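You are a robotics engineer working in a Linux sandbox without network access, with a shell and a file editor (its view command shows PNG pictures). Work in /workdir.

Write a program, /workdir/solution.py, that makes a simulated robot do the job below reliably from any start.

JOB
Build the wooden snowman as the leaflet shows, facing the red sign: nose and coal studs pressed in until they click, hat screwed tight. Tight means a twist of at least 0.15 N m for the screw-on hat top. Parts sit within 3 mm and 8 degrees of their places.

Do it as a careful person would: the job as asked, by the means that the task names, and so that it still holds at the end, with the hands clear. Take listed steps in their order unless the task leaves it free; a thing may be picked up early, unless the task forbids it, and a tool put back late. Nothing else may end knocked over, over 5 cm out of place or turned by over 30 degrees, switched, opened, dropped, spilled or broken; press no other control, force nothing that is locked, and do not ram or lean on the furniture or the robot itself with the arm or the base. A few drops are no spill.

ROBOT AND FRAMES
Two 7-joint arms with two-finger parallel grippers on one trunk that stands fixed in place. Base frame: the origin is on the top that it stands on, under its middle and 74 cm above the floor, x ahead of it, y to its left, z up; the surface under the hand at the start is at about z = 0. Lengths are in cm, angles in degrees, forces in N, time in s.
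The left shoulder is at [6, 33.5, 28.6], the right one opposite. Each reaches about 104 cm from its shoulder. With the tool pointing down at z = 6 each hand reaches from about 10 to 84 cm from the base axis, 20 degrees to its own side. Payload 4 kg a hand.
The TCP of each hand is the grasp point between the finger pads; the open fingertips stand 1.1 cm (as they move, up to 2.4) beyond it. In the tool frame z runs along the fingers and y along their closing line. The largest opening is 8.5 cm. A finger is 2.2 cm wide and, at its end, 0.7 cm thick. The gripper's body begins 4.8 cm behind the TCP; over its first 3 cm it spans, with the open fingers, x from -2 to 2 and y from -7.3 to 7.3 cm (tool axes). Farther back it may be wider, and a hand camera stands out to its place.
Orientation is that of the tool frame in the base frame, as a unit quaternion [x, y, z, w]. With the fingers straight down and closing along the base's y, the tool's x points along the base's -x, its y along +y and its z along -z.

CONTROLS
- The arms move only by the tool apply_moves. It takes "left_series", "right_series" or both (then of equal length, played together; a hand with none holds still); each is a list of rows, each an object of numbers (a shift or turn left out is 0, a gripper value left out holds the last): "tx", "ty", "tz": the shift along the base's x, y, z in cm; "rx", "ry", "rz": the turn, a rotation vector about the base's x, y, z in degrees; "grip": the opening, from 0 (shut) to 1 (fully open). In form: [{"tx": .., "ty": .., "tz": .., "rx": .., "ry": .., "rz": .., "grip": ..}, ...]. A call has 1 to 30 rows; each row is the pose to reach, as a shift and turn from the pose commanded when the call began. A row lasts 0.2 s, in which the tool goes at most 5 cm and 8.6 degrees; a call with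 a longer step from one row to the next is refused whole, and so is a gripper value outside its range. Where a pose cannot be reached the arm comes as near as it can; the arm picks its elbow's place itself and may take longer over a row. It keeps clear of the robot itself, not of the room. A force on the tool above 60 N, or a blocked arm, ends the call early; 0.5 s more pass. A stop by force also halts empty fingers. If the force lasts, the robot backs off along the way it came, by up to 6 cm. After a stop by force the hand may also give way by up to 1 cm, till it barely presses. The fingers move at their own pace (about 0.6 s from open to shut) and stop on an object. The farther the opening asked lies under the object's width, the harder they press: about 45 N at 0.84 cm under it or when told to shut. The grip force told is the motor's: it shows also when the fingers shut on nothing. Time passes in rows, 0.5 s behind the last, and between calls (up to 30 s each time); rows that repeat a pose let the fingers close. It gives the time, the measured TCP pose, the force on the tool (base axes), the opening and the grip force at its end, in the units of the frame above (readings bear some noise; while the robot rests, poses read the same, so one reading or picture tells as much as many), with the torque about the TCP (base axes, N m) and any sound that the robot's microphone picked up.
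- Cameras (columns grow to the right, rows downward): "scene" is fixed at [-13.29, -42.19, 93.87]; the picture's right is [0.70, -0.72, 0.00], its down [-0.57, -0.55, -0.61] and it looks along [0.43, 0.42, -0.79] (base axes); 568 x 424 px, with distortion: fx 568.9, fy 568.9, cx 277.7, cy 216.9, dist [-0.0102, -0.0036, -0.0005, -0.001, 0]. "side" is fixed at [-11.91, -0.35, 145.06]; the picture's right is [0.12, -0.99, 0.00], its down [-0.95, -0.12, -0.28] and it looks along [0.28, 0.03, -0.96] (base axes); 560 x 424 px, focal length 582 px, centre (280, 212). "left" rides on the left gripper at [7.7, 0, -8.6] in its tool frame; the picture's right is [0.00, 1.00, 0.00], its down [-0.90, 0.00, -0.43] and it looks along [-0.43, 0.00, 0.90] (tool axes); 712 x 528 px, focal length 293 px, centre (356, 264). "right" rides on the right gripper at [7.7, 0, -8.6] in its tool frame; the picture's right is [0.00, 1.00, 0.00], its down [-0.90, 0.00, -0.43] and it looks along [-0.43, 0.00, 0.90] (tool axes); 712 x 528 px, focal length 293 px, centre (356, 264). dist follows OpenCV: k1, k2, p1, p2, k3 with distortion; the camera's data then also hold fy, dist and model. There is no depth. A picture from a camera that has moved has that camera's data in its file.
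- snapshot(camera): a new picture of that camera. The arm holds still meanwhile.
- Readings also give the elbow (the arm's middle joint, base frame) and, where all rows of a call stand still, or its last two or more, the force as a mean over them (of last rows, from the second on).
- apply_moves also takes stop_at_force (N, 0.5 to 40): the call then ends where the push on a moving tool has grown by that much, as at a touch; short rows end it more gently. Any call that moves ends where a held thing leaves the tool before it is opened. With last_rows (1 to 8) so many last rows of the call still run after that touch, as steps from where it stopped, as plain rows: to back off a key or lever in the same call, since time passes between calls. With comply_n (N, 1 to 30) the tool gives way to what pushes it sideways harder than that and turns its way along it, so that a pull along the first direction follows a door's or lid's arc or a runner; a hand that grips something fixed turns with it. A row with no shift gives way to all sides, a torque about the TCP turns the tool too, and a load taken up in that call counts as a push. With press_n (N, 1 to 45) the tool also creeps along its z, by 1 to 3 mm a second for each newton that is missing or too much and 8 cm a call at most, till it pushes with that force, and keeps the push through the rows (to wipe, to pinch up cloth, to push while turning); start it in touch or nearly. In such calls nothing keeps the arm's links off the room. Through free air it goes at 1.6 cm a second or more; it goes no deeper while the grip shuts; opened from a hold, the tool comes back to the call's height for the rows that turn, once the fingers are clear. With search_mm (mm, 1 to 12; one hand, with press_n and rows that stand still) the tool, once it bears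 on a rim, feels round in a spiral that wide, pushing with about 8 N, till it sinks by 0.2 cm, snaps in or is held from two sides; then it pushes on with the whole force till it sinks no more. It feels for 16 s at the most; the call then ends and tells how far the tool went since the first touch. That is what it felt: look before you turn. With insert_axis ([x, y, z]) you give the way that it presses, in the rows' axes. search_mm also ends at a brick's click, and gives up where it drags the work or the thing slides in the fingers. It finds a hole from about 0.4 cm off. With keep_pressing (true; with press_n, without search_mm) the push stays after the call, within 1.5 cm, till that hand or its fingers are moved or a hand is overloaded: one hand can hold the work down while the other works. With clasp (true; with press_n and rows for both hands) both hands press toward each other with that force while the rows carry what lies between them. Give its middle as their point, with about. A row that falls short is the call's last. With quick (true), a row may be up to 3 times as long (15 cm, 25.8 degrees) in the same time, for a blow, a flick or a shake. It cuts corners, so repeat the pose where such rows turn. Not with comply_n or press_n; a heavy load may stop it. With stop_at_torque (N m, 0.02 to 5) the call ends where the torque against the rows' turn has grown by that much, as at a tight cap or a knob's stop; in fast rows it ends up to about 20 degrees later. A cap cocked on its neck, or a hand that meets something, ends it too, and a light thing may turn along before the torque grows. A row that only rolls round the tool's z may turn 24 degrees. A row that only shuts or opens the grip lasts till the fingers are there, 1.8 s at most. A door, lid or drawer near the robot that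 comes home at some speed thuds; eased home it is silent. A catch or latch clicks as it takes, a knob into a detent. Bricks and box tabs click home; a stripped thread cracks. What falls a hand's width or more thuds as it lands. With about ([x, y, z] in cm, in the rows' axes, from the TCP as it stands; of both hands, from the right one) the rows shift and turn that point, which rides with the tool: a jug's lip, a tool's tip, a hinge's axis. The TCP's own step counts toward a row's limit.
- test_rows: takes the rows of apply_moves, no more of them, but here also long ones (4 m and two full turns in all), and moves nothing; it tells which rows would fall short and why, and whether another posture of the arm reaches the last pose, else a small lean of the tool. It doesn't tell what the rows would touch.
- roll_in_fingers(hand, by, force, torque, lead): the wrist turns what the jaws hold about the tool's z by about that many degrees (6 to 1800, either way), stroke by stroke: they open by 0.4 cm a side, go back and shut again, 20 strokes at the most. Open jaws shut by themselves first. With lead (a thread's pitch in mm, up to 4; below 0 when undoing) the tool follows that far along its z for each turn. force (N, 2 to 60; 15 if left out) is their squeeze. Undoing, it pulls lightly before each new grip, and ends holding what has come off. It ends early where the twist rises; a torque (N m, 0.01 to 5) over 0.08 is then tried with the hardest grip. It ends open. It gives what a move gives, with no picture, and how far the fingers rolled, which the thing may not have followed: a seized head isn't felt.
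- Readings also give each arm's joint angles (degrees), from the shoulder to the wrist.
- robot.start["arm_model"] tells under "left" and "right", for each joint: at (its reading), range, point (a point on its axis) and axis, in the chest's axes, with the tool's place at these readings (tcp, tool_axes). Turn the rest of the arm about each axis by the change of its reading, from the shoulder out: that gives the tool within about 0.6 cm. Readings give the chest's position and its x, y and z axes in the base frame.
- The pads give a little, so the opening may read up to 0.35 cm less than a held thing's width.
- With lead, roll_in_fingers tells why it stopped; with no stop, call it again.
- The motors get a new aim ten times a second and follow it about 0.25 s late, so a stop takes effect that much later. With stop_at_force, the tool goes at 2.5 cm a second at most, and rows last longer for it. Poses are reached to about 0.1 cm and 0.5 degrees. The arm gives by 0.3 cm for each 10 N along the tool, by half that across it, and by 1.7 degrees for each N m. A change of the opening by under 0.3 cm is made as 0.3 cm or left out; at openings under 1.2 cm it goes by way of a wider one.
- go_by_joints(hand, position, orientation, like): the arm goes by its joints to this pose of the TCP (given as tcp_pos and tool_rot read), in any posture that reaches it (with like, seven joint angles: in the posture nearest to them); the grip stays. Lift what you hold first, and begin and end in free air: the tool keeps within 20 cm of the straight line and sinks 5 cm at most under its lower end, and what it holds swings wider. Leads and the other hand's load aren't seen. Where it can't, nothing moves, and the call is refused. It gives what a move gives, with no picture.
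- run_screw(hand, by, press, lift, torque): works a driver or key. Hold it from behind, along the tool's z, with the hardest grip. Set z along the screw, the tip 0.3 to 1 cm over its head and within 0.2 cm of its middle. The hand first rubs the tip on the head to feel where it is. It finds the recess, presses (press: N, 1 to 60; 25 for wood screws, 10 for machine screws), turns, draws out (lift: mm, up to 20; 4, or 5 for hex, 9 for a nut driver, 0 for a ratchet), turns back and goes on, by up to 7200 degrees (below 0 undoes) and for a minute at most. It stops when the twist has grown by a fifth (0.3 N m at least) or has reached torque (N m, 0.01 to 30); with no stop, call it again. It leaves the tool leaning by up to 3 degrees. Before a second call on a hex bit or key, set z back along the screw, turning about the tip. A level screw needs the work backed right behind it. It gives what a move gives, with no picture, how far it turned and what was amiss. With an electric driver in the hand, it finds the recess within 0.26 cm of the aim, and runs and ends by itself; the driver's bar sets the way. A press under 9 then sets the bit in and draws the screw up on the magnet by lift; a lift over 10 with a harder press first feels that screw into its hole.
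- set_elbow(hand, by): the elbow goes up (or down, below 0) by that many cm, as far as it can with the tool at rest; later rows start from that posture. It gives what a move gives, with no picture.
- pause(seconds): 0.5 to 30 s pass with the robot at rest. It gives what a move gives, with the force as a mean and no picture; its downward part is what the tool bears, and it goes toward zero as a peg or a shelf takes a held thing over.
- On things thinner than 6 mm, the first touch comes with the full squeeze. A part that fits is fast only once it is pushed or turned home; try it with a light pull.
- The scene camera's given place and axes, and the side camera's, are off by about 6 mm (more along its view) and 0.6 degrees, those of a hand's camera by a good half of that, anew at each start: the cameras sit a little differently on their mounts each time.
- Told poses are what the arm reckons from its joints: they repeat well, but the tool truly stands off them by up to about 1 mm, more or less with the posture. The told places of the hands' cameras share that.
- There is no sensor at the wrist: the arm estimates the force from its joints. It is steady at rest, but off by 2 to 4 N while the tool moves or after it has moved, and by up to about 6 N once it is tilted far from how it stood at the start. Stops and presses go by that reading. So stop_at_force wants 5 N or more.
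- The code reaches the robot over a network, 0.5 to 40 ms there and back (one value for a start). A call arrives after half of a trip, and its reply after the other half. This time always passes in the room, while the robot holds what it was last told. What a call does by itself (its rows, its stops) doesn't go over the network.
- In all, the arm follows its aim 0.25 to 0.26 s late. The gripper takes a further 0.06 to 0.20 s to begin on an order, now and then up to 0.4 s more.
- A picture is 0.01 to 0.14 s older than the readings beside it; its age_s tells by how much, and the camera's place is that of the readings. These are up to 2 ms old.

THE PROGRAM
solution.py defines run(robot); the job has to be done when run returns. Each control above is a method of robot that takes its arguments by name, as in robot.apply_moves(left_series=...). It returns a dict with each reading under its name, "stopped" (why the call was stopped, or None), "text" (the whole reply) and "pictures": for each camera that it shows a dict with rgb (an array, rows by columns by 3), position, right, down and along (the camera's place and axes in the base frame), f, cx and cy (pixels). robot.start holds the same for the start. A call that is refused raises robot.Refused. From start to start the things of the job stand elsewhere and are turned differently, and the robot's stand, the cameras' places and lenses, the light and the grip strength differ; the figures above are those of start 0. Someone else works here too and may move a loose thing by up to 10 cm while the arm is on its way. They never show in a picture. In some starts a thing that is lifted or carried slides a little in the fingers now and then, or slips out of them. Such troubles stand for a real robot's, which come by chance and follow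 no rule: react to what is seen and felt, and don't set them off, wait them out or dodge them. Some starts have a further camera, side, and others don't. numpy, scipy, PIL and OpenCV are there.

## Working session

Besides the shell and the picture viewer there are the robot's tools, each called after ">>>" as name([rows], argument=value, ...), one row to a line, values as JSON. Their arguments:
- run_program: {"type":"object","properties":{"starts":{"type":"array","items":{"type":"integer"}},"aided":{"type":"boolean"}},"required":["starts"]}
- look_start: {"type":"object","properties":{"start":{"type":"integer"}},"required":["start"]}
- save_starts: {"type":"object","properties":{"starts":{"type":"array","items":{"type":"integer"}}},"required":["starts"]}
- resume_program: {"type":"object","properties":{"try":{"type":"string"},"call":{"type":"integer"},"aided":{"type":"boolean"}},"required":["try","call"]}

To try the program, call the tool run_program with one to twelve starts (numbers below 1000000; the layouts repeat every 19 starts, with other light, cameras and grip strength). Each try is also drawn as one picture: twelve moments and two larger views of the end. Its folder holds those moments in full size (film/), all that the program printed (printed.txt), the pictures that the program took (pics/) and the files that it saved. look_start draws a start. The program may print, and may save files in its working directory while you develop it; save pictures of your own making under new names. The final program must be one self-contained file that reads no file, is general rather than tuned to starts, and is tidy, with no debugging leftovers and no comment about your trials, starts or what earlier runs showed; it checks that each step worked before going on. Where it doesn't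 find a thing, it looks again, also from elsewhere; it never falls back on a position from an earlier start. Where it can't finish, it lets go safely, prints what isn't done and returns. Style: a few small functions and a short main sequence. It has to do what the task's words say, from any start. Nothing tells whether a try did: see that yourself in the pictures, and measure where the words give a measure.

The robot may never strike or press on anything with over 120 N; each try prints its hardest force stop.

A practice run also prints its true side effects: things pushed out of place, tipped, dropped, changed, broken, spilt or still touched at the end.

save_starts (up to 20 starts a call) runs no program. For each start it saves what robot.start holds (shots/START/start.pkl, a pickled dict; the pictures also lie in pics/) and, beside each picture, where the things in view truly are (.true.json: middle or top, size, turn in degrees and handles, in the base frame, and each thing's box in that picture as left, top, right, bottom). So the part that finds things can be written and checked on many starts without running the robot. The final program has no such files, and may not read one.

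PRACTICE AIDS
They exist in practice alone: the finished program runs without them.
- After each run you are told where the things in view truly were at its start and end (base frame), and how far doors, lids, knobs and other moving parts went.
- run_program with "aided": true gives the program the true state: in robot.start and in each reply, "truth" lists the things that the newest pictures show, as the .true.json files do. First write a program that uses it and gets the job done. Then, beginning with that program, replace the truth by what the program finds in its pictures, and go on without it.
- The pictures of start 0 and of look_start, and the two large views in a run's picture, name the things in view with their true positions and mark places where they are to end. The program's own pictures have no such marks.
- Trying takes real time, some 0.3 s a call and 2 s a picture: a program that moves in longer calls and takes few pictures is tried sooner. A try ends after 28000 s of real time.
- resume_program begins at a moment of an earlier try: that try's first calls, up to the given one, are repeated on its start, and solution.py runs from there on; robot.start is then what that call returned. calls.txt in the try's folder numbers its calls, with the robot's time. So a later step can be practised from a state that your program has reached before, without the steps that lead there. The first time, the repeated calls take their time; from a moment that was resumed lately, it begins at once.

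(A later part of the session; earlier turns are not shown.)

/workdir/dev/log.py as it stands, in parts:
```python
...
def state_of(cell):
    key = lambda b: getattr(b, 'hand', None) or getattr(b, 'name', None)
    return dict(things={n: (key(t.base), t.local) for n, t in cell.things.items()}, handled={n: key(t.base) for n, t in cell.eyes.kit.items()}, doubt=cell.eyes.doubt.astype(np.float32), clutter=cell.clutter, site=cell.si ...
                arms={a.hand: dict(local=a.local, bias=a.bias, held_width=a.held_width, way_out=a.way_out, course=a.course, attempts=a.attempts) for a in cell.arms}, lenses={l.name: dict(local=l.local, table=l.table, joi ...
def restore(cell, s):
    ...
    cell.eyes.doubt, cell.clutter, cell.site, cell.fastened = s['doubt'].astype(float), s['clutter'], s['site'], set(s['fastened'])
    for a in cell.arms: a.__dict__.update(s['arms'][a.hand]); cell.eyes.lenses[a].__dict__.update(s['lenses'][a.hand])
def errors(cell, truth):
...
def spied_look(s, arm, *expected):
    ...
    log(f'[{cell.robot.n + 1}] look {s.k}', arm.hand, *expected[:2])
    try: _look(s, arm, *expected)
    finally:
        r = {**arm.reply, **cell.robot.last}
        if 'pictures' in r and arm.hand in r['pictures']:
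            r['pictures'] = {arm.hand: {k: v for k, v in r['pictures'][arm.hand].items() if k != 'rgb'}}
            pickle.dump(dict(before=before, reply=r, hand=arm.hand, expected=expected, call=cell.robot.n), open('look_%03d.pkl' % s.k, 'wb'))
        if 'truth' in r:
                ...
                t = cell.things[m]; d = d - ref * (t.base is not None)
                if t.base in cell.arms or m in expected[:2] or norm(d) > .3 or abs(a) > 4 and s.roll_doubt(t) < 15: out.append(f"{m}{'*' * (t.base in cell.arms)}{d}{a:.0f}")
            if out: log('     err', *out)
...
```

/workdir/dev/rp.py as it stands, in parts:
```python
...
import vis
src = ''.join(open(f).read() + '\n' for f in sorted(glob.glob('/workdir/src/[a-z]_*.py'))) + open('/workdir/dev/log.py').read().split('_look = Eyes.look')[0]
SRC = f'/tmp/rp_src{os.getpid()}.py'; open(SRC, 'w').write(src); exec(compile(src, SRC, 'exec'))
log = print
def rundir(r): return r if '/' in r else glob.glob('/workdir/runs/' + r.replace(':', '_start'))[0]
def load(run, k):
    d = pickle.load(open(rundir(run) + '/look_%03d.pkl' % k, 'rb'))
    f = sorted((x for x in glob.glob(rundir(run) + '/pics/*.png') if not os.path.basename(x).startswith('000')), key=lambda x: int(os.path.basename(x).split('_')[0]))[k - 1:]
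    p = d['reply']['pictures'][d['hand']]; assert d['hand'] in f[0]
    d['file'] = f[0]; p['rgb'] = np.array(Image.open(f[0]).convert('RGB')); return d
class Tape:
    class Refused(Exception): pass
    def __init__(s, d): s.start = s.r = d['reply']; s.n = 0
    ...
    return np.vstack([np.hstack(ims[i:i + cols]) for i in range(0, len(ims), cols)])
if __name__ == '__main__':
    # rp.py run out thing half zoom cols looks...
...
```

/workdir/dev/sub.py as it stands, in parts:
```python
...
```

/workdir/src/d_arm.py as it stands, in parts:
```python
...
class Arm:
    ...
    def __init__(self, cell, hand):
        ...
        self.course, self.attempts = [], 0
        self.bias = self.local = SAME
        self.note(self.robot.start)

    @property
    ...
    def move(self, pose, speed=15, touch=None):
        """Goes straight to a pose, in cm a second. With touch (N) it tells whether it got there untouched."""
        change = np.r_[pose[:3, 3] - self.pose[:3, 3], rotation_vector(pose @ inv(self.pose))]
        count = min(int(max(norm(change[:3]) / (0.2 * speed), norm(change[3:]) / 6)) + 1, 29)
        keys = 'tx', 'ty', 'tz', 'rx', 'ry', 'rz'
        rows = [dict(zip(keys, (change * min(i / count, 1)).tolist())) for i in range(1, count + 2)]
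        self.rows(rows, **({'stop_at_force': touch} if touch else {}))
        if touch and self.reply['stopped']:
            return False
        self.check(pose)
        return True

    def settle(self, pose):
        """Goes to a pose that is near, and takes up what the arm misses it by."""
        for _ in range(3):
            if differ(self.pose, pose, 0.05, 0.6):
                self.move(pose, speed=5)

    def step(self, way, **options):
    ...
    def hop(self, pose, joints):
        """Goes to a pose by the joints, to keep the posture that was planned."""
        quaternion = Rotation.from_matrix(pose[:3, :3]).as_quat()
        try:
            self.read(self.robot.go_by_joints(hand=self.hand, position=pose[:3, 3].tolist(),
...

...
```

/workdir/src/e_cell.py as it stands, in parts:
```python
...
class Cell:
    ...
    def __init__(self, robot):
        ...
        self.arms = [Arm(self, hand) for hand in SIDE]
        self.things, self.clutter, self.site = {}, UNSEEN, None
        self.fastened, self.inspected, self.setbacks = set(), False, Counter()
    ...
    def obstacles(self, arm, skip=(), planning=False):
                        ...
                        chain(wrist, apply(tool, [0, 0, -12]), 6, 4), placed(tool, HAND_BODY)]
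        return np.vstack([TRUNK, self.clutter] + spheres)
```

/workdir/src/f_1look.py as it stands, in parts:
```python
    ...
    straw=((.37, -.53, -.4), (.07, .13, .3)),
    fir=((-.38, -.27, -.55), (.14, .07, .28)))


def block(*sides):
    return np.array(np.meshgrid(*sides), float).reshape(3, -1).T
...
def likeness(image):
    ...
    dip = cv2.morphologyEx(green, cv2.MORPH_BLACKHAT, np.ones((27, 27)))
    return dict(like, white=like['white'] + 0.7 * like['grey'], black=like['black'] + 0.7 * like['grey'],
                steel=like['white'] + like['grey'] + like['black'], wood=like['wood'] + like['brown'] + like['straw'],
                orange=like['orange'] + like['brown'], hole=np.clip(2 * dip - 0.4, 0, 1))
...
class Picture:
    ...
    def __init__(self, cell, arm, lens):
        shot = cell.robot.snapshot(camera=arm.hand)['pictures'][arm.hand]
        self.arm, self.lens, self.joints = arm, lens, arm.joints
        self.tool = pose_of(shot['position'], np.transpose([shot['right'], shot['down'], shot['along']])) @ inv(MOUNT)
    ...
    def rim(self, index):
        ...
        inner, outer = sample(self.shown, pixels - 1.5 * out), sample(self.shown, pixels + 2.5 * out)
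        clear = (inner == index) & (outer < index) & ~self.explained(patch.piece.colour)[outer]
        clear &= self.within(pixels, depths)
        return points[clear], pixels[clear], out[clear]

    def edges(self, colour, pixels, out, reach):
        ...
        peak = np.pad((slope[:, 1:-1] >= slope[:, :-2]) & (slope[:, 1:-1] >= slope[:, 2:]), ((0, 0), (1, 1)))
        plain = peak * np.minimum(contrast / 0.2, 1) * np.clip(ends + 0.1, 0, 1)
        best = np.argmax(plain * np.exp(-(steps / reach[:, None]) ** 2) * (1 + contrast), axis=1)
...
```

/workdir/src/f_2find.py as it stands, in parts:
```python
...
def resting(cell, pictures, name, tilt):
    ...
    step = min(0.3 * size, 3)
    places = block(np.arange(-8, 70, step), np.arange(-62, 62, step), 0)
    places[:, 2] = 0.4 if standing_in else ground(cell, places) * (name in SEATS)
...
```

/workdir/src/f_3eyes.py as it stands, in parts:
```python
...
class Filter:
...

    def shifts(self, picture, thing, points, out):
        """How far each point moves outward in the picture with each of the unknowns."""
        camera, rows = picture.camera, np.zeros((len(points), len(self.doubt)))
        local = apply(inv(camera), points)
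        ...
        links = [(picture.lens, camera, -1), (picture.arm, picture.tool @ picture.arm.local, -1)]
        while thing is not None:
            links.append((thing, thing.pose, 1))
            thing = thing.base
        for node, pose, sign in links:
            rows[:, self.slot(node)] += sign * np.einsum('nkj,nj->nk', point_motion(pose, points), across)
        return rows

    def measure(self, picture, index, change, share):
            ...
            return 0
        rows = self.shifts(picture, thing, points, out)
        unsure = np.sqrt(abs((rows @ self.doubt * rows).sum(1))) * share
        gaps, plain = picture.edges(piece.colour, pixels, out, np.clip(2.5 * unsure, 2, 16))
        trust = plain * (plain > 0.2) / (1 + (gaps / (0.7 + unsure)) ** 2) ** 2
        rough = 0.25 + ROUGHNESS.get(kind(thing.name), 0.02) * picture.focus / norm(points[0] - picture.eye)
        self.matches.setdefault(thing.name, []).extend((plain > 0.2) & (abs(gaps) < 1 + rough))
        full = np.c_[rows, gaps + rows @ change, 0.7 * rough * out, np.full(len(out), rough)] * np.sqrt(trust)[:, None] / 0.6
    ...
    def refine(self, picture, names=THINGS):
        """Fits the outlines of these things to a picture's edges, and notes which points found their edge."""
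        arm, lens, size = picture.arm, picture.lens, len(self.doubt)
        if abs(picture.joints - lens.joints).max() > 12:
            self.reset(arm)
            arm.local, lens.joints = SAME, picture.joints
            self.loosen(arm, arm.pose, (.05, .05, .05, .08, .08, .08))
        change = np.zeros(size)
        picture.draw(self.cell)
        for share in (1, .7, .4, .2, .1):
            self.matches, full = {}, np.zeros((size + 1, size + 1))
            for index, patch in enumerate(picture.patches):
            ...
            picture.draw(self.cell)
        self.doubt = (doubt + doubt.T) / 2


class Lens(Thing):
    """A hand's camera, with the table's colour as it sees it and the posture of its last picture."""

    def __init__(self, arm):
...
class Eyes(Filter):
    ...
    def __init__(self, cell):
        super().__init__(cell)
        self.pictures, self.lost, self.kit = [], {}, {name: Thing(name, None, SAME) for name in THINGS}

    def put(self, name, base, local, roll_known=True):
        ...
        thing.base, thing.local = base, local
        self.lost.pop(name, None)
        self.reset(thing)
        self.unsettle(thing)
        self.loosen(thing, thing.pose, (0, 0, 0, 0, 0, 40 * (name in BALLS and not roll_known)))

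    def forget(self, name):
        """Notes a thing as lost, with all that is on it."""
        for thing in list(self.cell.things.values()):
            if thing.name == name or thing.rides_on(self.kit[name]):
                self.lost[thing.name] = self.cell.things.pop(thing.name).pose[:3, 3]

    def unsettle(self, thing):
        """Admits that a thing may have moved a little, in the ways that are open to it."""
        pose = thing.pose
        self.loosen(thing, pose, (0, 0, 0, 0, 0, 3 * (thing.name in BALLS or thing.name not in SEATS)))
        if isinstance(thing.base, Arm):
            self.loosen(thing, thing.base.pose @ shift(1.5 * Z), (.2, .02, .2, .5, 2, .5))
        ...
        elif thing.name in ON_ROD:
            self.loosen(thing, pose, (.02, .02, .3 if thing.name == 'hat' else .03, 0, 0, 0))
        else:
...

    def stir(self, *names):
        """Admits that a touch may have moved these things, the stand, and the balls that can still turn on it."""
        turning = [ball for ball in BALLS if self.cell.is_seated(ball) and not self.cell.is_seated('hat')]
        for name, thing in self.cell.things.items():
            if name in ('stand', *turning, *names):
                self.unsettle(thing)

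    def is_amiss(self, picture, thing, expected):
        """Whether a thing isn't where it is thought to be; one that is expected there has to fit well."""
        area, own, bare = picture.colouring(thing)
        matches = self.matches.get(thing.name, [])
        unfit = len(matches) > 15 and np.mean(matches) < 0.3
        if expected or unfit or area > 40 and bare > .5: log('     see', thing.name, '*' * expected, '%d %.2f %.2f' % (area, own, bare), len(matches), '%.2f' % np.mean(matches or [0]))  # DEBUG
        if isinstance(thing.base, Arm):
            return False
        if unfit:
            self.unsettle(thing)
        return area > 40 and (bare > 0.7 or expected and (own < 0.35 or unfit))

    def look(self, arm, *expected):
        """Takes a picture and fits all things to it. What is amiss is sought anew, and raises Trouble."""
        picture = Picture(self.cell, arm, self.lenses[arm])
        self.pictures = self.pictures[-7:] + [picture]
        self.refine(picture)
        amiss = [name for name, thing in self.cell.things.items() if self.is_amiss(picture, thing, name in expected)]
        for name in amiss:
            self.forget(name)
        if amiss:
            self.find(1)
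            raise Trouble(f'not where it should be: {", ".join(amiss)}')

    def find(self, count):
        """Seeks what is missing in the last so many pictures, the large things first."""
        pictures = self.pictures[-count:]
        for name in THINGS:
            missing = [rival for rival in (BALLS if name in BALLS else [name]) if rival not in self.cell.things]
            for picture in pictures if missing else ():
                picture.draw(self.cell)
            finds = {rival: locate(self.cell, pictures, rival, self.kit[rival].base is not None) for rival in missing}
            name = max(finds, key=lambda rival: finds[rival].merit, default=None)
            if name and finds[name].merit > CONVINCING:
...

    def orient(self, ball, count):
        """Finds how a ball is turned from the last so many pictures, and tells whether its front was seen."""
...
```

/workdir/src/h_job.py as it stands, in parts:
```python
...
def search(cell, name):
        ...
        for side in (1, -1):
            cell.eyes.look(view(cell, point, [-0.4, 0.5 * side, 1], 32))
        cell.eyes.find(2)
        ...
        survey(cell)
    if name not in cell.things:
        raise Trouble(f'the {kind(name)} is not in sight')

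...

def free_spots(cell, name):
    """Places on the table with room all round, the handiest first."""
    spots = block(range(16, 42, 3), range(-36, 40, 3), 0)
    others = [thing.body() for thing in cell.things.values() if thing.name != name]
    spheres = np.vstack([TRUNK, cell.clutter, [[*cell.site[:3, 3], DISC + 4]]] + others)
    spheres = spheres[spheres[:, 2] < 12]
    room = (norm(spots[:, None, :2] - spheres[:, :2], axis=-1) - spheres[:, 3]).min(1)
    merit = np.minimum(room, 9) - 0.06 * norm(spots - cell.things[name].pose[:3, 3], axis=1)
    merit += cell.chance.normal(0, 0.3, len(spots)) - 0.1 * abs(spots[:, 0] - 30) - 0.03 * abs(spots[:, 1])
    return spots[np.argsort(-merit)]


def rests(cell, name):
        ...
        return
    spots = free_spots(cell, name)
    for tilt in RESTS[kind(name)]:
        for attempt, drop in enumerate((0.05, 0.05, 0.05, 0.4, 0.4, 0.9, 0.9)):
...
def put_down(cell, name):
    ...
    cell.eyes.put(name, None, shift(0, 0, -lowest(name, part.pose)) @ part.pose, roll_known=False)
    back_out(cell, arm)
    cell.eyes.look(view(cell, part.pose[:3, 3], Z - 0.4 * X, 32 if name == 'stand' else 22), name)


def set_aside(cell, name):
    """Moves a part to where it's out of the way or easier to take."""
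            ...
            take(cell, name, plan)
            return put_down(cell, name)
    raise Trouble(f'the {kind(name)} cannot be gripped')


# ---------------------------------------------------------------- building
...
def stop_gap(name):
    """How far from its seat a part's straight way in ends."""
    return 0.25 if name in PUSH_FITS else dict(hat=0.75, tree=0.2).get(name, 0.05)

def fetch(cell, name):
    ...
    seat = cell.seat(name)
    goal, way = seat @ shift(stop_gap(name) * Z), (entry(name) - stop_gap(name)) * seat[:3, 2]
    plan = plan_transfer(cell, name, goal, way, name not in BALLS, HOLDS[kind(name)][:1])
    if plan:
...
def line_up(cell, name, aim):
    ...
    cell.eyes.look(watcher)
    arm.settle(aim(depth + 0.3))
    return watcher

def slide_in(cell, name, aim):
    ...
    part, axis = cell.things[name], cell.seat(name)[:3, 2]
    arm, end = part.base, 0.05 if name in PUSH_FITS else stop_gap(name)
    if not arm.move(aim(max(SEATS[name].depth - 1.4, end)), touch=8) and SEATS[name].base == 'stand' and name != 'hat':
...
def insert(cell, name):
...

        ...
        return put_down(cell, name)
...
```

```bash
cd /workdir; python - <<'E'
import sys; sys.path.insert(0,'dev')
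from sub import sub
# --- arm
sub('d_arm.py','''        self.bias = self.local = SAME
''','''        self.bias = self.local = SAME
        self.miss = np.zeros(3)
''')
sub('d_arm.py','''        """Goes straight to a pose, in cm a second. With touch (N) it tells whether it got there untouched."""
        change = np.r_[pose[:3, 3] - self.pose[:3, 3], rotation_vector(pose @ inv(self.pose))]
''','''        """Goes straight to a pose, in cm a second. With touch (N) it tells whether it got there untouched.

        Rows count from the last order, so most of what the arm missed that by is not made up for again.
        """
        change = np.r_[pose[:3, 3] - self.pose[:3, 3] + 0.7 * self.miss, rotation_vector(pose @ inv(self.pose))]
''')
sub('d_arm.py','''        self.rows(rows, **({'stop_at_force': touch} if touch else {}))
        if touch and self.reply['stopped']:
            return False
        self.check(pose)
        return True

    def settle(self, pose):
        """Goes to a pose that is near, and takes up what the arm misses it by."""
        for _ in range(3):
            if differ(self.pose, pose, 0.05, 0.6):
                self.move(pose, speed=5)
''','''        self.miss = np.zeros(3)
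        self.rows(rows, **({'stop_at_force': touch} if touch else {}))
        if touch and self.reply['stopped']:
            return False
        self.check(pose)
        self.miss = np.clip(self.pose[:3, 3] - pose[:3, 3], -0.12, 0.12)
        return True
''')
sub('d_arm.py','''        quaternion = Rotation.from_matrix(pose[:3, :3]).as_quat()
''','''        quaternion, self.miss = Rotation.from_matrix(pose[:3, :3]).as_quat(), np.zeros(3)
''')
# --- picture
sub('f_1look.py',"self.arm, self.lens, self.joints = arm, lens, arm.joints","self.arm, self.lens, self.joints = arm, lens, {each: each.joints for each in cell.arms}")
sub('f_1look.py','''        clear = (inner == index) & (outer < index) & ~self.explained(patch.piece.colour)[outer]
        clear &= self.within(pixels, depths)
''','''        merging = self.explained(patch.piece.colour)
        if patch.piece.colour != 'black':
            merging &= [other.thing is patch.thing for other in self.patches]
        clear = (inner == index) & (outer < index) & ~merging[outer] & self.within(pixels, depths)
''')
sub('f_1look.py',"np.clip(ends + 0.1, 0, 1)","np.clip(ends + 0.35, 0, 1)")
# --- filter
sub('f_3eyes.py','''    def shifts(self, picture, thing, points, out):
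        """How far each point moves outward in the picture with each of the unknowns."""
''','''    def shifts(self, picture, thing, points, out, is_round):
        """How far each point moves outward in the picture with each of the unknowns; a round outline shows no roll."""
''')
sub('f_3eyes.py','''        while thing is not None:
''','''        axis = thing.pose[:3, 2]
        spin = is_round * (point_motion(thing.pose, points)[:, 5] * across).sum(1)
        while thing is not None:
''')
sub('f_3eyes.py','''            rows[:, self.slot(node)] += sign * np.einsum('nkj,nj->nk', point_motion(pose, points), across)
''','''            motion = np.einsum('nkj,nj->nk', point_motion(pose, points), across)
            rows[:, self.slot(node)] += sign * (motion - np.outer(spin, np.r_[0, 0, 0, axis @ pose[:3, :3]]))
''')
sub('f_3eyes.py','''        rows = self.shifts(picture, thing, points, out)
        unsure = np.sqrt(abs((rows @ self.doubt * rows).sum(1))) * share
''','''        rows = self.shifts(picture, thing, points, out, piece.facing is None and kind(thing.name) in PROFILES)
        unsure = (np.sqrt(abs((rows @ self.doubt * rows).sum(1))) + 1) * share
''')
sub('f_3eyes.py','''        arm, lens, size = picture.arm, picture.lens, len(self.doubt)
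        if abs(picture.joints - lens.joints).max() > 12:
            self.reset(arm)
            arm.local, lens.joints = SAME, picture.joints
            self.loosen(arm, arm.pose, (.05, .05, .05, .08, .08, .08))
        change = np.zeros(size)
''','''        for arm, lens in self.lenses.items():
            if abs(picture.joints[arm] - lens.joints).max() > 12:
                self.reset(arm)
                arm.local, lens.joints = SAME, picture.joints[arm]
                self.loosen(arm, arm.pose, (.07, .07, .07, .1, .1, .1))
        size = len(self.doubt)
        change = np.zeros(size)
''')
sub('f_3eyes.py',"self.matches, full = {}, np.zeros((size + 1, size + 1))","self.matches.update({name: [] for name in names})\n            full = np.zeros((size + 1, size + 1))")
sub('f_3eyes.py',"self.matches.setdefault(thing.name, []).extend(","self.matches[thing.name].extend(")
sub('f_3eyes.py',"and the posture of its last picture","and the posture that the arm's error was found in")
sub('f_3eyes.py','''        self.doubt = (doubt + doubt.T) / 2
''','''        self.doubt = (doubt + doubt.T) / 2

    def fit(self, name):
        """The share of a thing's outline that found its edge in the last picture; 1 if little of it showed."""
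        return np.mean(self.matches[name]) if len(self.matches[name]) > 15 else 1
''')
sub('f_3eyes.py','''        self.loosen(thing, thing.pose, (0, 0, 0, 0, 0, 40 * (name in BALLS and not roll_known)))

    def forget(self, name):
        """Notes a thing as lost, with all that is on it."""
        for thing in list(self.cell.things.values()):
            if thing.name == name or thing.rides_on(self.kit[name]):
                self.lost[thing.name] = self.cell.things.pop(thing.name).pose[:3, 3]
''','''        self.loosen(thing, thing.pose, (0, 0, 0, 0, 0, 40 * (name in BALLS and not roll_known)))
        self.cell.things.update({rider: self.kit[rider] for rider in self.riders.pop(name, ())})

    def family(self, name):
        return [name] + [other for other, thing in self.cell.things.items() if thing.rides_on(self.kit[name])]

    def forget(self, name):
        """Notes a thing as lost. What is on it comes back with it."""
        if name in self.cell.things:
            self.lost[name], self.riders[name] = self.kit[name].pose[:3, 3], self.family(name)[1:]
            for each in self.family(name):
                del self.cell.things[each]
''')
sub('f_3eyes.py',"        self.pictures, self.lost, self.kit = [], {}, {name: Thing(name, None, SAME) for name in THINGS}","        self.pictures, self.lost, self.riders = [], {}, {}\n        self.kit = {name: Thing(name, None, SAME) for name in THINGS}")
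s=open('src/f_3eyes.py').read()
a=s.index("    def stir(self"); b=s.index("    def orient(self")
s=s[:a]+'''    def stir(self, *names):
        """Admits that a touch may have moved the stand and these things."""
        for name, thing in self.cell.things.items():
            if name in ('stand', *names):
                self.unsettle(thing)

    def is_amiss(self, picture, thing, expected):
        """Whether a thing isn't where it is thought to be; one that is expected there has to fit well."""
        area, own, bare = picture.colouring(thing)
        if expected or self.fit(thing.name) < .5 or area > 40 and bare > .5: log('     see', thing.name, '*' * expected, '%d %.2f %.2f' % (area, own, bare), len(self.matches[thing.name]), '%.2f' % np.mean(self.matches[thing.name] or [0]))  # DEBUG
        pinned = thing.name in ON_ROD[:-1] and self.cell.is_seated(ON_ROD[ON_ROD.index(thing.name) + 1])
        if pinned or isinstance(thing.base, Arm):
            return False
        return area > 40 and (bare > 0.7 or expected and (own < 0.35 or self.fit(thing.name) < 0.3))

    def look(self, arm, *expected):
        """Takes a picture and fits all things to it. What is amiss is sought anew, and raises Trouble."""
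        picture = Picture(self.cell, arm, self.lenses[arm])
        self.pictures = self.pictures[-7:] + [picture]
        self.refine(picture)
        unfit = [name for name in self.cell.things if self.fit(name) < 0.45]
        if unfit:
            log('     refit', *['%s %.2f' % (n, self.fit(n)) for n in unfit])  # DEBUG
            for name in 2 * unfit:
                self.unsettle(self.kit[name])
            self.refine(picture, {each for name in unfit for each in self.family(name)})
        amiss = [name for name, thing in self.cell.things.items() if self.is_amiss(picture, thing, name in expected)]
        for name in amiss:
            self.forget(name)
        if amiss:
            self.find(1, 1.4 * CONVINCING)
            raise Trouble(f'not where it should be: {", ".join(amiss)}')

    def is_missing(self, name):
        return name not in self.cell.things and not any(name in riders for riders in self.riders.values())

    def find(self, count, enough=CONVINCING):
        """Seeks what is missing in the last so many pictures, the large things first. Faint hints are noted."""
        pictures = self.pictures[-count:]
        for name in THINGS:
            missing = list(filter(self.is_missing, BALLS if name in BALLS else [name]))
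            for picture in pictures if missing else ():
                picture.draw(self.cell)
            finds = {rival: locate(self.cell, pictures, rival, self.kit[rival].base is not None) for rival in missing}
            name = max(finds, key=lambda rival: finds[rival].merit, default=None)
            merit, pose, base = finds[name] if name else Find(0, None)
            if merit > enough:
                self.put(name, base, inv(base.pose) @ pose if base else pose, roll_known=False)
                for picture in sorted(pictures, key=lambda picture: norm(picture.eye - pose[:3, 3])):
                    self.refine(picture, self.family(name))
            elif merit > 0.5 * CONVINCING and count > 2:
                self.lost[name] = pose[:3, 3]

'''+s[b:]
open('src/f_3eyes.py','w').write(s)
sub('f_3eyes.py',"        self.loosen(thing, pose, (0, 0, 0, 0, 0, 3 * (thing.name in BALLS or thing.name not in SEATS)))","        self.loosen(thing, pose, (0, 0, 0, 0, 0, 3 * (thing.name in BALLS or thing.name not in SEATS)))")
# --- job
sub('h_job.py',"cell.eyes.look(view(cell, point, [-0.4, 0.5 * side, 1], 32))","cell.eyes.look(view(cell, point, [-0.4, 0.5 * side, 1], 23 if name in PUSH_FITS else 32))")
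sub('h_job.py','''    if name not in cell.things:
        raise Trouble(f'the {kind(name)} is not in sight')''','''    if name not in cell.things and name not in cell.eyes.lost:
        raise Trouble(f'the {kind(name)} is not in sight')''')
sub('h_job.py',"    arm.settle(aim(depth + 0.3))\n","    arm.move(aim(depth + 0.25), speed=5)\n")
sub('h_job.py','''            return put_down(cell, name)
    raise Trouble(f'the {kind(name)} cannot be gripped')
''','''            return put_down(cell, name)
    nudge(cell, name)
    raise Trouble(f'the {kind(name)} could not be gripped as it lay')
''')
sub('h_job.py','''def free_spots(cell, name):
    """Places on the table with room all round, the handiest first."""
    spots = block(range(16, 42, 3), range(-36, 40, 3), 0)
    others = [thing.body() for thing in cell.things.values() if thing.name != name]
    spheres = np.vstack([TRUNK, cell.clutter, [[*cell.site[:3, 3], DISC + 4]]] + others)
    spheres = spheres[spheres[:, 2] < 12]
    room = (norm(spots[:, None, :2] - spheres[:, :2], axis=-1) - spheres[:, 3]).min(1)
    merit = np.minimum(room, 9) - 0.06 * norm(spots - cell.things[name].pose[:3, 3], axis=1)
    merit += cell.chance.normal(0, 0.3, len(spots)) - 0.1 * abs(spots[:, 0] - 30) - 0.03 * abs(spots[:, 1])
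    return spots[np.argsort(-merit)]
''','''def handiness(cell, name, spots):
    """How good places are for a part to lie in: with room all round, near, and easy to reach."""
    others = [thing.body() for thing in cell.things.values() if thing.name != name]
    spheres = np.vstack([TRUNK, cell.clutter, [[*cell.site[:3, 3], DISC + 4]]] + others)
    spheres = spheres[spheres[:, 2] < 12]
    room = (norm(spots[:, None, :2] - spheres[:, :2], axis=-1) - spheres[:, 3]).min(1)
    merit = np.minimum(room, 9) - 0.06 * norm(spots - cell.things[name].pose[:3, 3], axis=1)
    return merit + cell.chance.normal(0, 0.3, len(spots)) - abs(spots[:, :2] - [30, 0]) @ [0.1, 0.03]
''')
sub('h_job.py',"    spots = free_spots(cell, name)\n","    spots = block(range(16, 42, 3), range(-36, 40, 3), 0)\n    spots = spots[np.argsort(-handiness(cell, name, spots))]\n")
sub('h_job.py','''def set_aside(cell, name):''','''def nudge(cell, name):
    """Pushes a loose part a little way toward more room, with shut fingers."""
    part, ways = cell.things[name], []
    body, floor, tools = part.body(), lowest(name, part.pose), VIEWS[48:] @ shift(0, 0, -fingertip(0))
    middle = np.r_[body[:, :2].mean(0), floor]
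    tools[:, 2, 3] += 0.25 - hand_gaps(tools, 0, TRUNK)[1].min(1)
    for push in ring(1, 0, 12) if name in SEATS and part.base is None else ():
        behind = ((middle - body[:, :3]) @ push + body[:, 3]).max() + 1.6
        starts, stroke = shift(middle - behind * push) @ tools, (behind + 4) * push
        paths = np.concatenate([approach(starts, -4 * starts[:, :3, 2]), approach(starts, stroke)[:, ::-1]], 1)
        paths = paths[hand_gaps(starts, 0, body)[0].min(1) > 0.2]
        cost = -0.1 * handiness(cell, name, middle[None] + 6 * push)[0]
        ways += [best_way(cell, paths, [0], [name], cost)] if len(paths) else []
    way = best_of(filter(None, ways))
    arm = reach(cell, way, 0, f'to get at the {kind(name)}')
    cell.eyes.look(arm, name)
    cell.eyes.forget(name)
    if arm.move(way.path[0] @ shift(4 * Z), touch=8):
        arm.move(way.path[-1], touch=8)
    arm.way_out = arm.pose[:3, 3] - 4 * arm.pose[:3, 2], 0


def set_aside(cell, name):''')
sub('h_job.py','''    return 0.25 if name in PUSH_FITS else dict(hat=0.75, tree=0.2).get(name, 0.05)''','''    return 0.1 if name in PUSH_FITS else dict(hat=0.75, tree=0.2).get(name, 0.05)''')
sub('h_job.py','''    goal, way = seat @ shift(stop_gap(name) * Z), (entry(name) - stop_gap(name)) * seat[:3, 2]
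''','''    gap = stop_gap(name) + 0.1
    goal, way = seat @ shift(gap * Z), (entry(name) - gap) * seat[:3, 2]
''')
sub('h_job.py',"    arm, end = part.base, 0.05 if name in PUSH_FITS else stop_gap(name)","    arm, end = part.base, stop_gap(name)")
sub('h_job.py','''    way_in = (entry(name) - end) * cell.seat(name)[:3, 2]
    way, arm.attempts = best_way(cell, approach(tool(rolls, end), way_in), widths_of(arm), arms=[arm]), arm.attempts + 1
''','''    paths = approach(tool(rolls, end + 0.4), (entry(name) - end - 0.4) * cell.seat(name)[:3, 2])
    way, arm.attempts = best_way(cell, paths, widths_of(arm), arms=[arm]), arm.attempts + 1
''')
sub('h_job.py',"    if norm(offset[:3, 3]) > end + 0.45:","    if norm(offset[:3, 3]) > end + (0.45 if seat.base == 'stand' else 0.22):")
sub('h_job.py',"@ turn(Z, heading(offset[:, 0])))\n","@ turn(Z, heading(offset[:, 0])), roll_known=False)\n    if name == 'brim':\n        cell.eyes.stir(*BALLS)\n")
sub('h_job.py',"    back_out(cell, arm)\n    cell.eyes.stir()\n\n\ndef click_in","    back_out(cell, arm)\n    cell.eyes.stir(*BALLS)\n\n\ndef click_in")
sub('h_job.py',"    seek = [(search, name) for name in THINGS if name not in cell.things and cell.setbacks[name] < 3]","    seek = [(search, name) for name in THINGS if cell.eyes.is_missing(name) and cell.setbacks[name] < 3]")
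E
grep -n "settle\|free_spots" src/*.py | grep -v unsettle
```

```text
(no output)
```

```bash
cd /workdir; python - <<'E'
import sys; sys.path.insert(0,'dev')
from sub import sub
sub('e_cell.py',"self.things, self.clutter, self.site = {}, UNSEEN, None","self.things, self.ghosts, self.clutter, self.site = {}, {}, UNSEEN, None")
sub('e_cell.py',"np.vstack([TRUNK, self.clutter] + spheres)","np.vstack([TRUNK, self.clutter, *self.ghosts.values(), *spheres])")
sub('f_3eyes.py','''        """Notes a thing as lost. What is on it comes back with it."""
        if name in self.cell.things:
            self.lost[name], self.riders[name] = self.kit[name].pose[:3, 3], self.family(name)[1:]
            for each in self.family(name):
                del self.cell.things[each]
''','''        """Notes a thing as lost; the arms still avoid its place. What is on it comes back with it."""
        if name in self.cell.things:
            self.lost[name], self.riders[name] = self.kit[name].pose[:3, 3], self.family(name)[1:]
            bodies = [self.cell.things.pop(each).body() for each in self.family(name)]
            if not isinstance(self.kit[name].base, Arm):
                self.cell.ghosts[name] = np.vstack(bodies)
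''')
sub('f_3eyes.py',"        self.lost.pop(name, None)\n","        self.lost.pop(name, None)\n        self.cell.ghosts.pop(name, None)\n")
sub('h_job.py',"    if steps and steps[0][0] is insert:","    if steps and (steps[0][0] is insert or 'stand' not in cell.things):")
sub('/workdir/dev/log.py',"fastened=set(cell.fastened),","fastened=set(cell.fastened), ghosts=dict(cell.ghosts), riders=dict(cell.eyes.riders),")
sub('/workdir/dev/log.py',"    for a in cell.arms: a.__dict__","    cell.ghosts, cell.eyes.riders = s.get('ghosts', {}), s.get('riders', {})\n    for a in cell.arms: a.__dict__")
sub('/workdir/dev/log.py',"_look = Eyes.look\n","""_look = Eyes.look
OPS, DEPTH = [], [0]
def recorded(f):
    def g(s, *a, **k):
        if not DEPTH[0]: OPS.append((f.__name__, [('node', getattr(x, 'hand', None) or x.name) if isinstance(x, (Arm, Thing)) else x for x in a], k))
        DEPTH[0] += 1
        try: return f(s, *a, **k)
        finally: DEPTH[0] -= 1
    return g
for _n in 'put forget unsettle stir find orient'.split(): setattr(Eyes, _n, recorded(getattr(Eyes, _n)))
""")
sub('/workdir/dev/log.py',"    try: _look(s, arm, *expected)\n    finally:\n","    ops = OPS[:]; OPS.clear(); DEPTH[0] += 1\n    try: _look(s, arm, *expected)\n    finally:\n        DEPTH[0] -= 1\n")
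sub('/workdir/dev/log.py',"dict(before=before, reply=r,","dict(before=before, ops=ops, reply=r,")
sub('/workdir/dev/log.py',"or abs(a) > 4 and s.roll_doubt(t) < 15","or abs(a) > 4 and (m not in BALLS or s.roll_doubt(t) < 15)")
E
cat > dev/one.py <<'E'
from rp import *
run=sys.argv[1]; name=sys.argv[2]; ims=[]
for k in map(int,sys.argv[3:]):
    cell,d,arm=cell_at(run,k); print('look',k,d['hand'],d['expected'][:2]); at=apply(cell.things[name].pose, MIDDLE.get(kind(name),0)*Z)
    e0=errors(cell,d['reply']['truth'])
    try: cell.eyes.look(arm,*d['expected'])
    except Trouble as e: print('  !!',e)
    e1=errors(cell,d['reply']['truth'])
    for n in dict.fromkeys((name,'stand')):
        if n in e0 and n in e1: print('    ',n,e0[n][0],'%.0f'%e0[n][1],'->',e1[n][0],'%.0f'%e1[n][1],'fit %.2f'%cell.eyes.fit(n))
    pic=cell.eyes.pictures[-1]; H=int(os.environ.get('H',90)); im=overlay(cell,pic,180//H,around(pic,at,H)).copy(); cv2.putText(im,str(k),(4,18),0,.6,(255,255,0),2); ims.append(im)
vis.save('/tmp/a.png',tiles(ims,4))
E
export OMP_NUM_THREADS=1; cd dev; python one.py 019:13 middle 22 24 27 31 32 33 40 61
```

```text
look 22 left ('middle',)
     see middle * 4721 0.69 0.27 90 0.66
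     middle [ 0.04 -0.16 -0.05] 14 -> [ 0.03 -0.11 -0.05] 13 fit 0.66
     stand [-0.15  0.06  0.03] -0 -> [-0.15  0.07  0.03] -0 fit 1.00
look 24 left ('middle',)
     see middle * 4787 0.72 0.25 80 0.85
     middle [-0.04 -0.22 -0.05] 20 -> [-0.   -0.03 -0.05] 19 fit 0.85
     stand [-0.21  0.1   0.03] -0 -> [-0.21  0.11  0.03] -0 fit 0.97
look 27 left ('middle',)
     see middle * 4654 0.69 0.27 90 0.80
     middle [-0.07  0.22 -0.05] 19 -> [-0.07  0.15 -0.05] 19 fit 0.80
     stand [-0.16  0.22  0.03] -0 -> [-0.16  0.23  0.03] -0 fit 1.00
look 31 left ('middle',)
     see middle * 4603 0.72 0.24 89 0.81
     middle [-0.06  0.11 -0.05] 23 -> [-0.07  0.12 -0.05] 23 fit 0.81
     stand [-0.21  0.15  0.03] -0 -> [-0.19  0.15  0.03] -0 fit 0.84
look 32 right ('stand',)
     see stand * 7591 0.96 0.00 200 0.91
     middle [-0.02  0.18 -0.03] 23 -> [-0.11 -0.05 -0.04] 6 fit 0.89
     stand [-0.2   0.15  0.03] -0 -> [-0.19  0.15  0.03] -0 fit 0.91
look 33 left ()
     refit middle 0.07
     see middle  11237 0.86 0.02 104 0.30
     middle [-0.25 -0.17  0.39] 20 -> [-0.2  -0.09 -0.15] 22 fit 0.30
     stand [-0.18  0.15  0.03] -0 -> [-0.18  0.14  0.03] -0 fit 0.82
look 40 left ('middle',)
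     see middle * 4585 0.72 0.26 89 0.87
     middle [-0.01  0.04 -0.04] 20 -> [-0.09 -0.06 -0.04] 3 fit 0.87
     stand [-0.13  0.24  0.03] -0 -> [-0.14  0.25  0.03] -0 fit 1.00
look 61 right ('stand',)
     see stand * 9354 0.97 0.00 201 0.87
     middle [-0.06  0.07 -0.01] 1 -> [-0.04  0.06 -0.01] 1 fit 0.94
     stand [-0.12  0.02  0.03] -0 -> [-0.1   0.01  0.03] -0 fit 0.87
```

View /tmp/a.png

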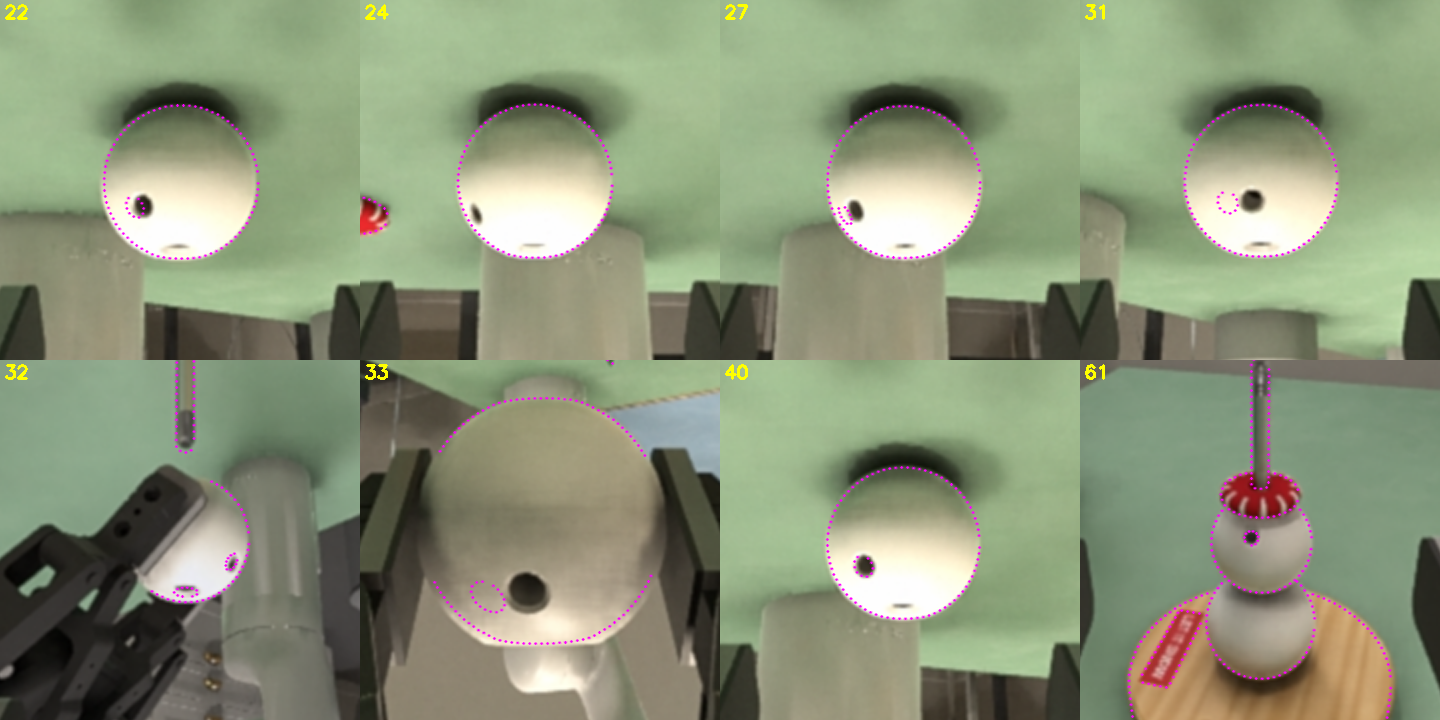

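```bash
cd /workdir/dev; export OMP_NUM_THREADS=1; H=45 python one.py 019:9 stud1 79 80 82 83 84; cp /tmp/a.png /tmp/b.png; cat > t7.py <<'E'
from rp import *
PAL=dict(table=(90,140,100),white=(255,255,255),black=(0,0,0),red=(255,0,0),orange=(255,128,0),wood=(220,180,120),brown=(110,60,20),straw=(255,255,0),fir=(0,255,0))
def classes(pic,zoom,box):
    im=sum(pic.like[k][...,None]*np.array(PAL[k]) for k in PAL)/(.01+sum(pic.like[k] for k in PAL))[...,None]
    return cv2.resize(im.clip(0,255).astype(np.uint8)[box[1]:box[3],box[0]:box[2]],None,fx=zoom,fy=zoom,interpolation=cv2.INTER_NEAREST)
if __name__=='__main__':
  cell,d,arm=cell_at('019:9',86); P=[]
  for k in (85,86,87):
    arm=feed(cell,load('019:9',k)); p=Picture(cell,arm,cell.eyes.lenses[arm]); P.append(p)
  ims=[]
  for Q in (P[:1],P[1:],P):
    f=locate(cell,Q,'stud1',False); print(f.merit,apply(f.pose,Z),f.pose[:3,2])
  cell.eyes.put('stud1',None,f.pose)
  for p in P: b=around(p,[27.9,14.5,2.5],22); ims+=[overlay(cell,p,5,b),classes(p,5,b)]
  vis.save('/tmp/a.png',np.vstack([np.pad(tiles(ims,6),((0,0),(0,120),(0,0))),np.array(Image.open('/tmp/b.png').convert('RGB'))]))
E
python t7.py
```

```text
look 79 right ('big',)
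     refit middle 0.09
     see big * 299 0.89 0.00 24 0.88
     see middle  370 0.97 0.00 23 0.09
     stud1 [ 0.02 -0.09 -0.03] 0 -> [ 0.12 -0.06 -0.02] 1 fit 1.00
     stand [-0.03 -0.1   0.01] -1 -> [-0.03 -0.09  0.01] -1 fit 0.99
look 80 left ()
     stud1 [ 0.13 -0.09 -0.03] 0 -> [ 0.17 -0.11 -0.02] 1 fit 0.85
     stand [-0.03 -0.08  0.01] -1 -> [-0.04 -0.07  0.01] -0 fit 1.00
look 82 left ()
     stud1 [ 0.1  -0.11 -0.03] -1 -> [ 0.07 -0.12 -0.03] -1 fit 0.88
     stand [-0.04 -0.06  0.01] -0 -> [-0.05 -0.06  0.01] -0 fit 1.00
look 83 right ()
     refit middle 0.13
     see middle  367 0.94 0.00 23 0.13
     stud1 [ 0.05 -0.17 -0.04] -1 -> [ 0.05 -0.17 -0.04] -1 fit 1.00
     stand [-0.05 -0.06  0.01] -0 -> [-0.05 -0.06  0.01] -0 fit 0.99
look 84 right ()
     refit middle 0.08
     see middle  520 0.89 0.00 26 0.12
     stud1 [ 0.08 -0.06 -0.02] -1 -> [ 0.08 -0.06 -0.02] -1 fit 1.00
     stand [-0.35 -0.16  0.01] 1 -> [-0.04 -0.05  0.01] -0 fit 0.96
   locate stud1 1.4 0.8 1.5
1.4544644185981206 [44.69 -3.64  1.  ] [-0.  0. -1.]
   locate stud1 1.2 1.2 1.2
1.2037790091024854 [ -6.48 -21.42   1.  ] [-0.  0. -1.]
   locate stud1 1.5 1.3 1.1
1.491111661566847 [27.86 14.35  2.64] [ 0.79 -0.59 -0.19]
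```

View /tmp/a.png

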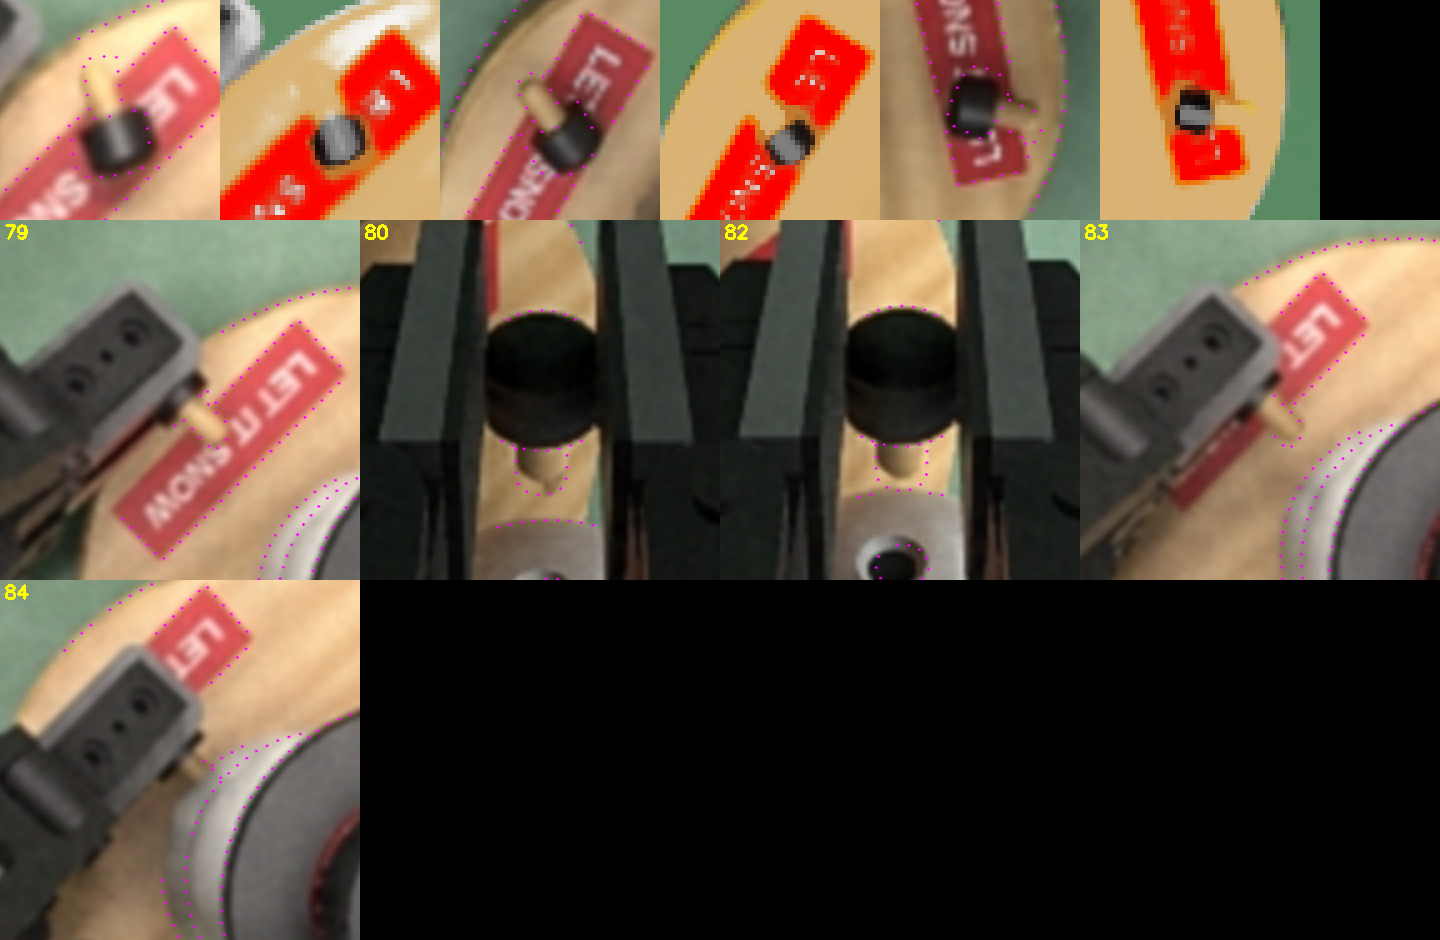

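```bash
cd /workdir; python - <<'E'
import sys; sys.path.insert(0,'dev')
from sub import sub
sub('f_1look.py','''        merging = self.explained(patch.piece.colour)
        if patch.piece.colour != 'black':
            merging &= [other.thing is patch.thing for other in self.patches]
''','''        merging = np.array([other.piece.colour in MERGES.get(patch.piece.colour, [patch.piece.colour])
                            for other in self.patches])
''')
sub('f_1look.py','''    fir=((-.38, -.27, -.55), (.14, .07, .28)))
''','''    fir=((-.38, -.27, -.55), (.14, .07, .28)))
# No edge shows against the same colour, but wood on wood has one, and black on the fingers has none.
MERGES = dict(wood=(), black=('black', 'limb'))
''')
sub('f_1look.py',"black=like['black'] + 0.7 * like['grey'],\n","black=like['black'] + 0.7 * (like['grey'] + like['brown']),\n")
sub('f_2find.py',"np.arange(-8, 70, step)","np.arange(-3, 70, step)")
sub('f_3eyes.py',"(.02, .02, .3 if thing.name == 'hat' else .03, 0, 0, 0)","(.02, .02, .3 * (thing.name == 'hat'), 0, 0, 0)")
E
cd dev; export OMP_NUM_THREADS=1; python t7.py; cat > t8.py <<'E'
from rp import *
for run in sys.argv[1:]:
    cell,d,arm=cell_at(run,1)
    for k in range(1,7):
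        d=load(run,k); cell.eyes.look(feed(cell,d))
    log=lambda *a: print(*a[1:],end=' | ')
    import rp; rp.log=log
    cell.eyes.find(6); print(); print({n:(round(float(norm(e[0])),2),round(float(e[1]))) for n,e in errors(cell,d['reply']['truth']).items()}, cell.eyes.lost)
    for n in ('stud1','nose','hat','twig1','scarf','brim'): locate(cell,cell.eyes.pictures[-6:],n,False)
    print()
E
python t8.py 019:9 019:13
```

```text
   locate stud1 1.5 1.3 0.0
1.5225102377139232 [28.   14.41  2.59] [ 0.95 -0.3  -0.12]
   locate stud1 2.2 1.9 -0.1
2.154318633209349 [27.97 14.38  2.56] [ 0.91 -0.41 -0.08]
   locate stud1 2.4 1.9 -0.2
2.3952948198148367 [27.97 14.37  2.58] [ 0.91 -0.4  -0.1 ]
stand 11.7 | board 13.1 | leaflet 14.1 | big 7.0 | middle 7.3 | head 6.8 | big 7.1 | head 6.7 | head 6.7 | brim 5.4 2.4 3.4 0.1 | scarf 5.0 3.8 | hat 4.0 3.0 | tree 5.0 3.0 2.5 | broom 3.5 0.9 | twig1 4.2 -0.2 | twig2 3.6 -0.2 | nose 5.8 4.9 1.6 | stud1 4.4 3.5 2.1 | stud2 1.7 1.4 0.4 | 
{'stand': (0.13, 0), 'board': (0.04, 0), 'middle': (0.16, 36), 'big': (0.17, -5), 'head': (0.16, -36), 'brim': (0.09, 0), 'scarf': (0.25, 0), 'hat': (0.06, 0), 'tree': (0.08, 0), 'broom': (0.14, 0), 'twig1': (0.05, 0), 'twig2': (0.11, 0), 'nose': (0.17, -6), 'stud1': (0.06, -3)} {'stud2': array([ 33.02, -32.94,   0.74])}
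stud1 1.7 1.4 0.4 | nose 2.0 1.8 1.1 | hat 1.5 1.6 | twig1 1.2 -0.5 | scarf 0.5 1.0 | brim 0.0 0.8 0.9 0.1 | 
stand 8.0 | board 16.3 | leaflet 12.8 | big 6.5 | middle 5.7 | head 4.7 | middle 5.8 | head 4.8 | head 4.8 | brim 6.1 -0.1 -0.5 -0.8 | scarf 4.9 3.9 | hat 5.4 3.7 | tree 6.7 2.3 2.5 | broom 5.7 -0.7 | twig1 3.8 -0.7 | twig2 3.5 -0.8 | nose 5.6 4.5 0.5 | stud1 4.6 3.7 1.5 | stud2 2.2 1.9 0.9 | 
{'stand': (0.13, 0), 'board': (0.13, 0), 'big': (0.18, 1), 'middle': (0.21, 24), 'head': (0.27, -10), 'brim': (0.08, 0), 'scarf': (0.23, 0), 'hat': (0.15, 0), 'tree': (0.06, 0), 'broom': (0.21, 0), 'twig1': (0.15, 0), 'twig2': (0.19, 0), 'nose': (0.12, -1), 'stud1': (0.07, -2), 'stud2': (0.26, -5)} {}
stud1 1.9 1.7 0.9 | nose 1.8 1.9 0.6 | hat 1.5 1.3 | twig1 -0.2 -1.1 | scarf 0.0 0.3 | brim 0.0 0.7 0.2 -0.1 | 
```

```bash
cd /workdir/dev; export OMP_NUM_THREADS=1; sed -i "s/: locate(cell,cell.eyes.pictures\[-6:\],n,False)/: print(locate(cell,cell.eyes.pictures[-6:],n,False).pose[:3,3])/" t8.py; python t8.py 019:9 019:13 | grep -v '^stand\|^{'
```

```text
stud1 1.7 1.4 0.4 | [ 33.02 -32.94   0.74]
nose 2.0 1.8 1.1 | [ 13.19 -54.65   1.37]
hat 1.5 1.6 | [66.19 49.47  1.85]
twig1 1.2 -0.5 | [44.98 -9.74  0.4 ]
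scarf 0.5 1.0 | [16.76  4.26  1.25]
brim 0.0 0.8 0.9 0.1 | [67.52 50.1   1.63]

stud1 1.9 1.7 0.9 | [64.32 56.74  0.72]
nose 1.8 1.9 0.6 | [63.34 51.27  0.27]
hat 1.5 1.3 | [64.84 59.26  0.  ]
twig1 -0.2 -1.1 | [ 22.33 -13.53   0.4 ]
scarf 0.0 0.3 | [24.85 -2.4   1.43]
brim 0.0 0.7 0.2 -0.1 | [66.09 60.12  1.69]
```

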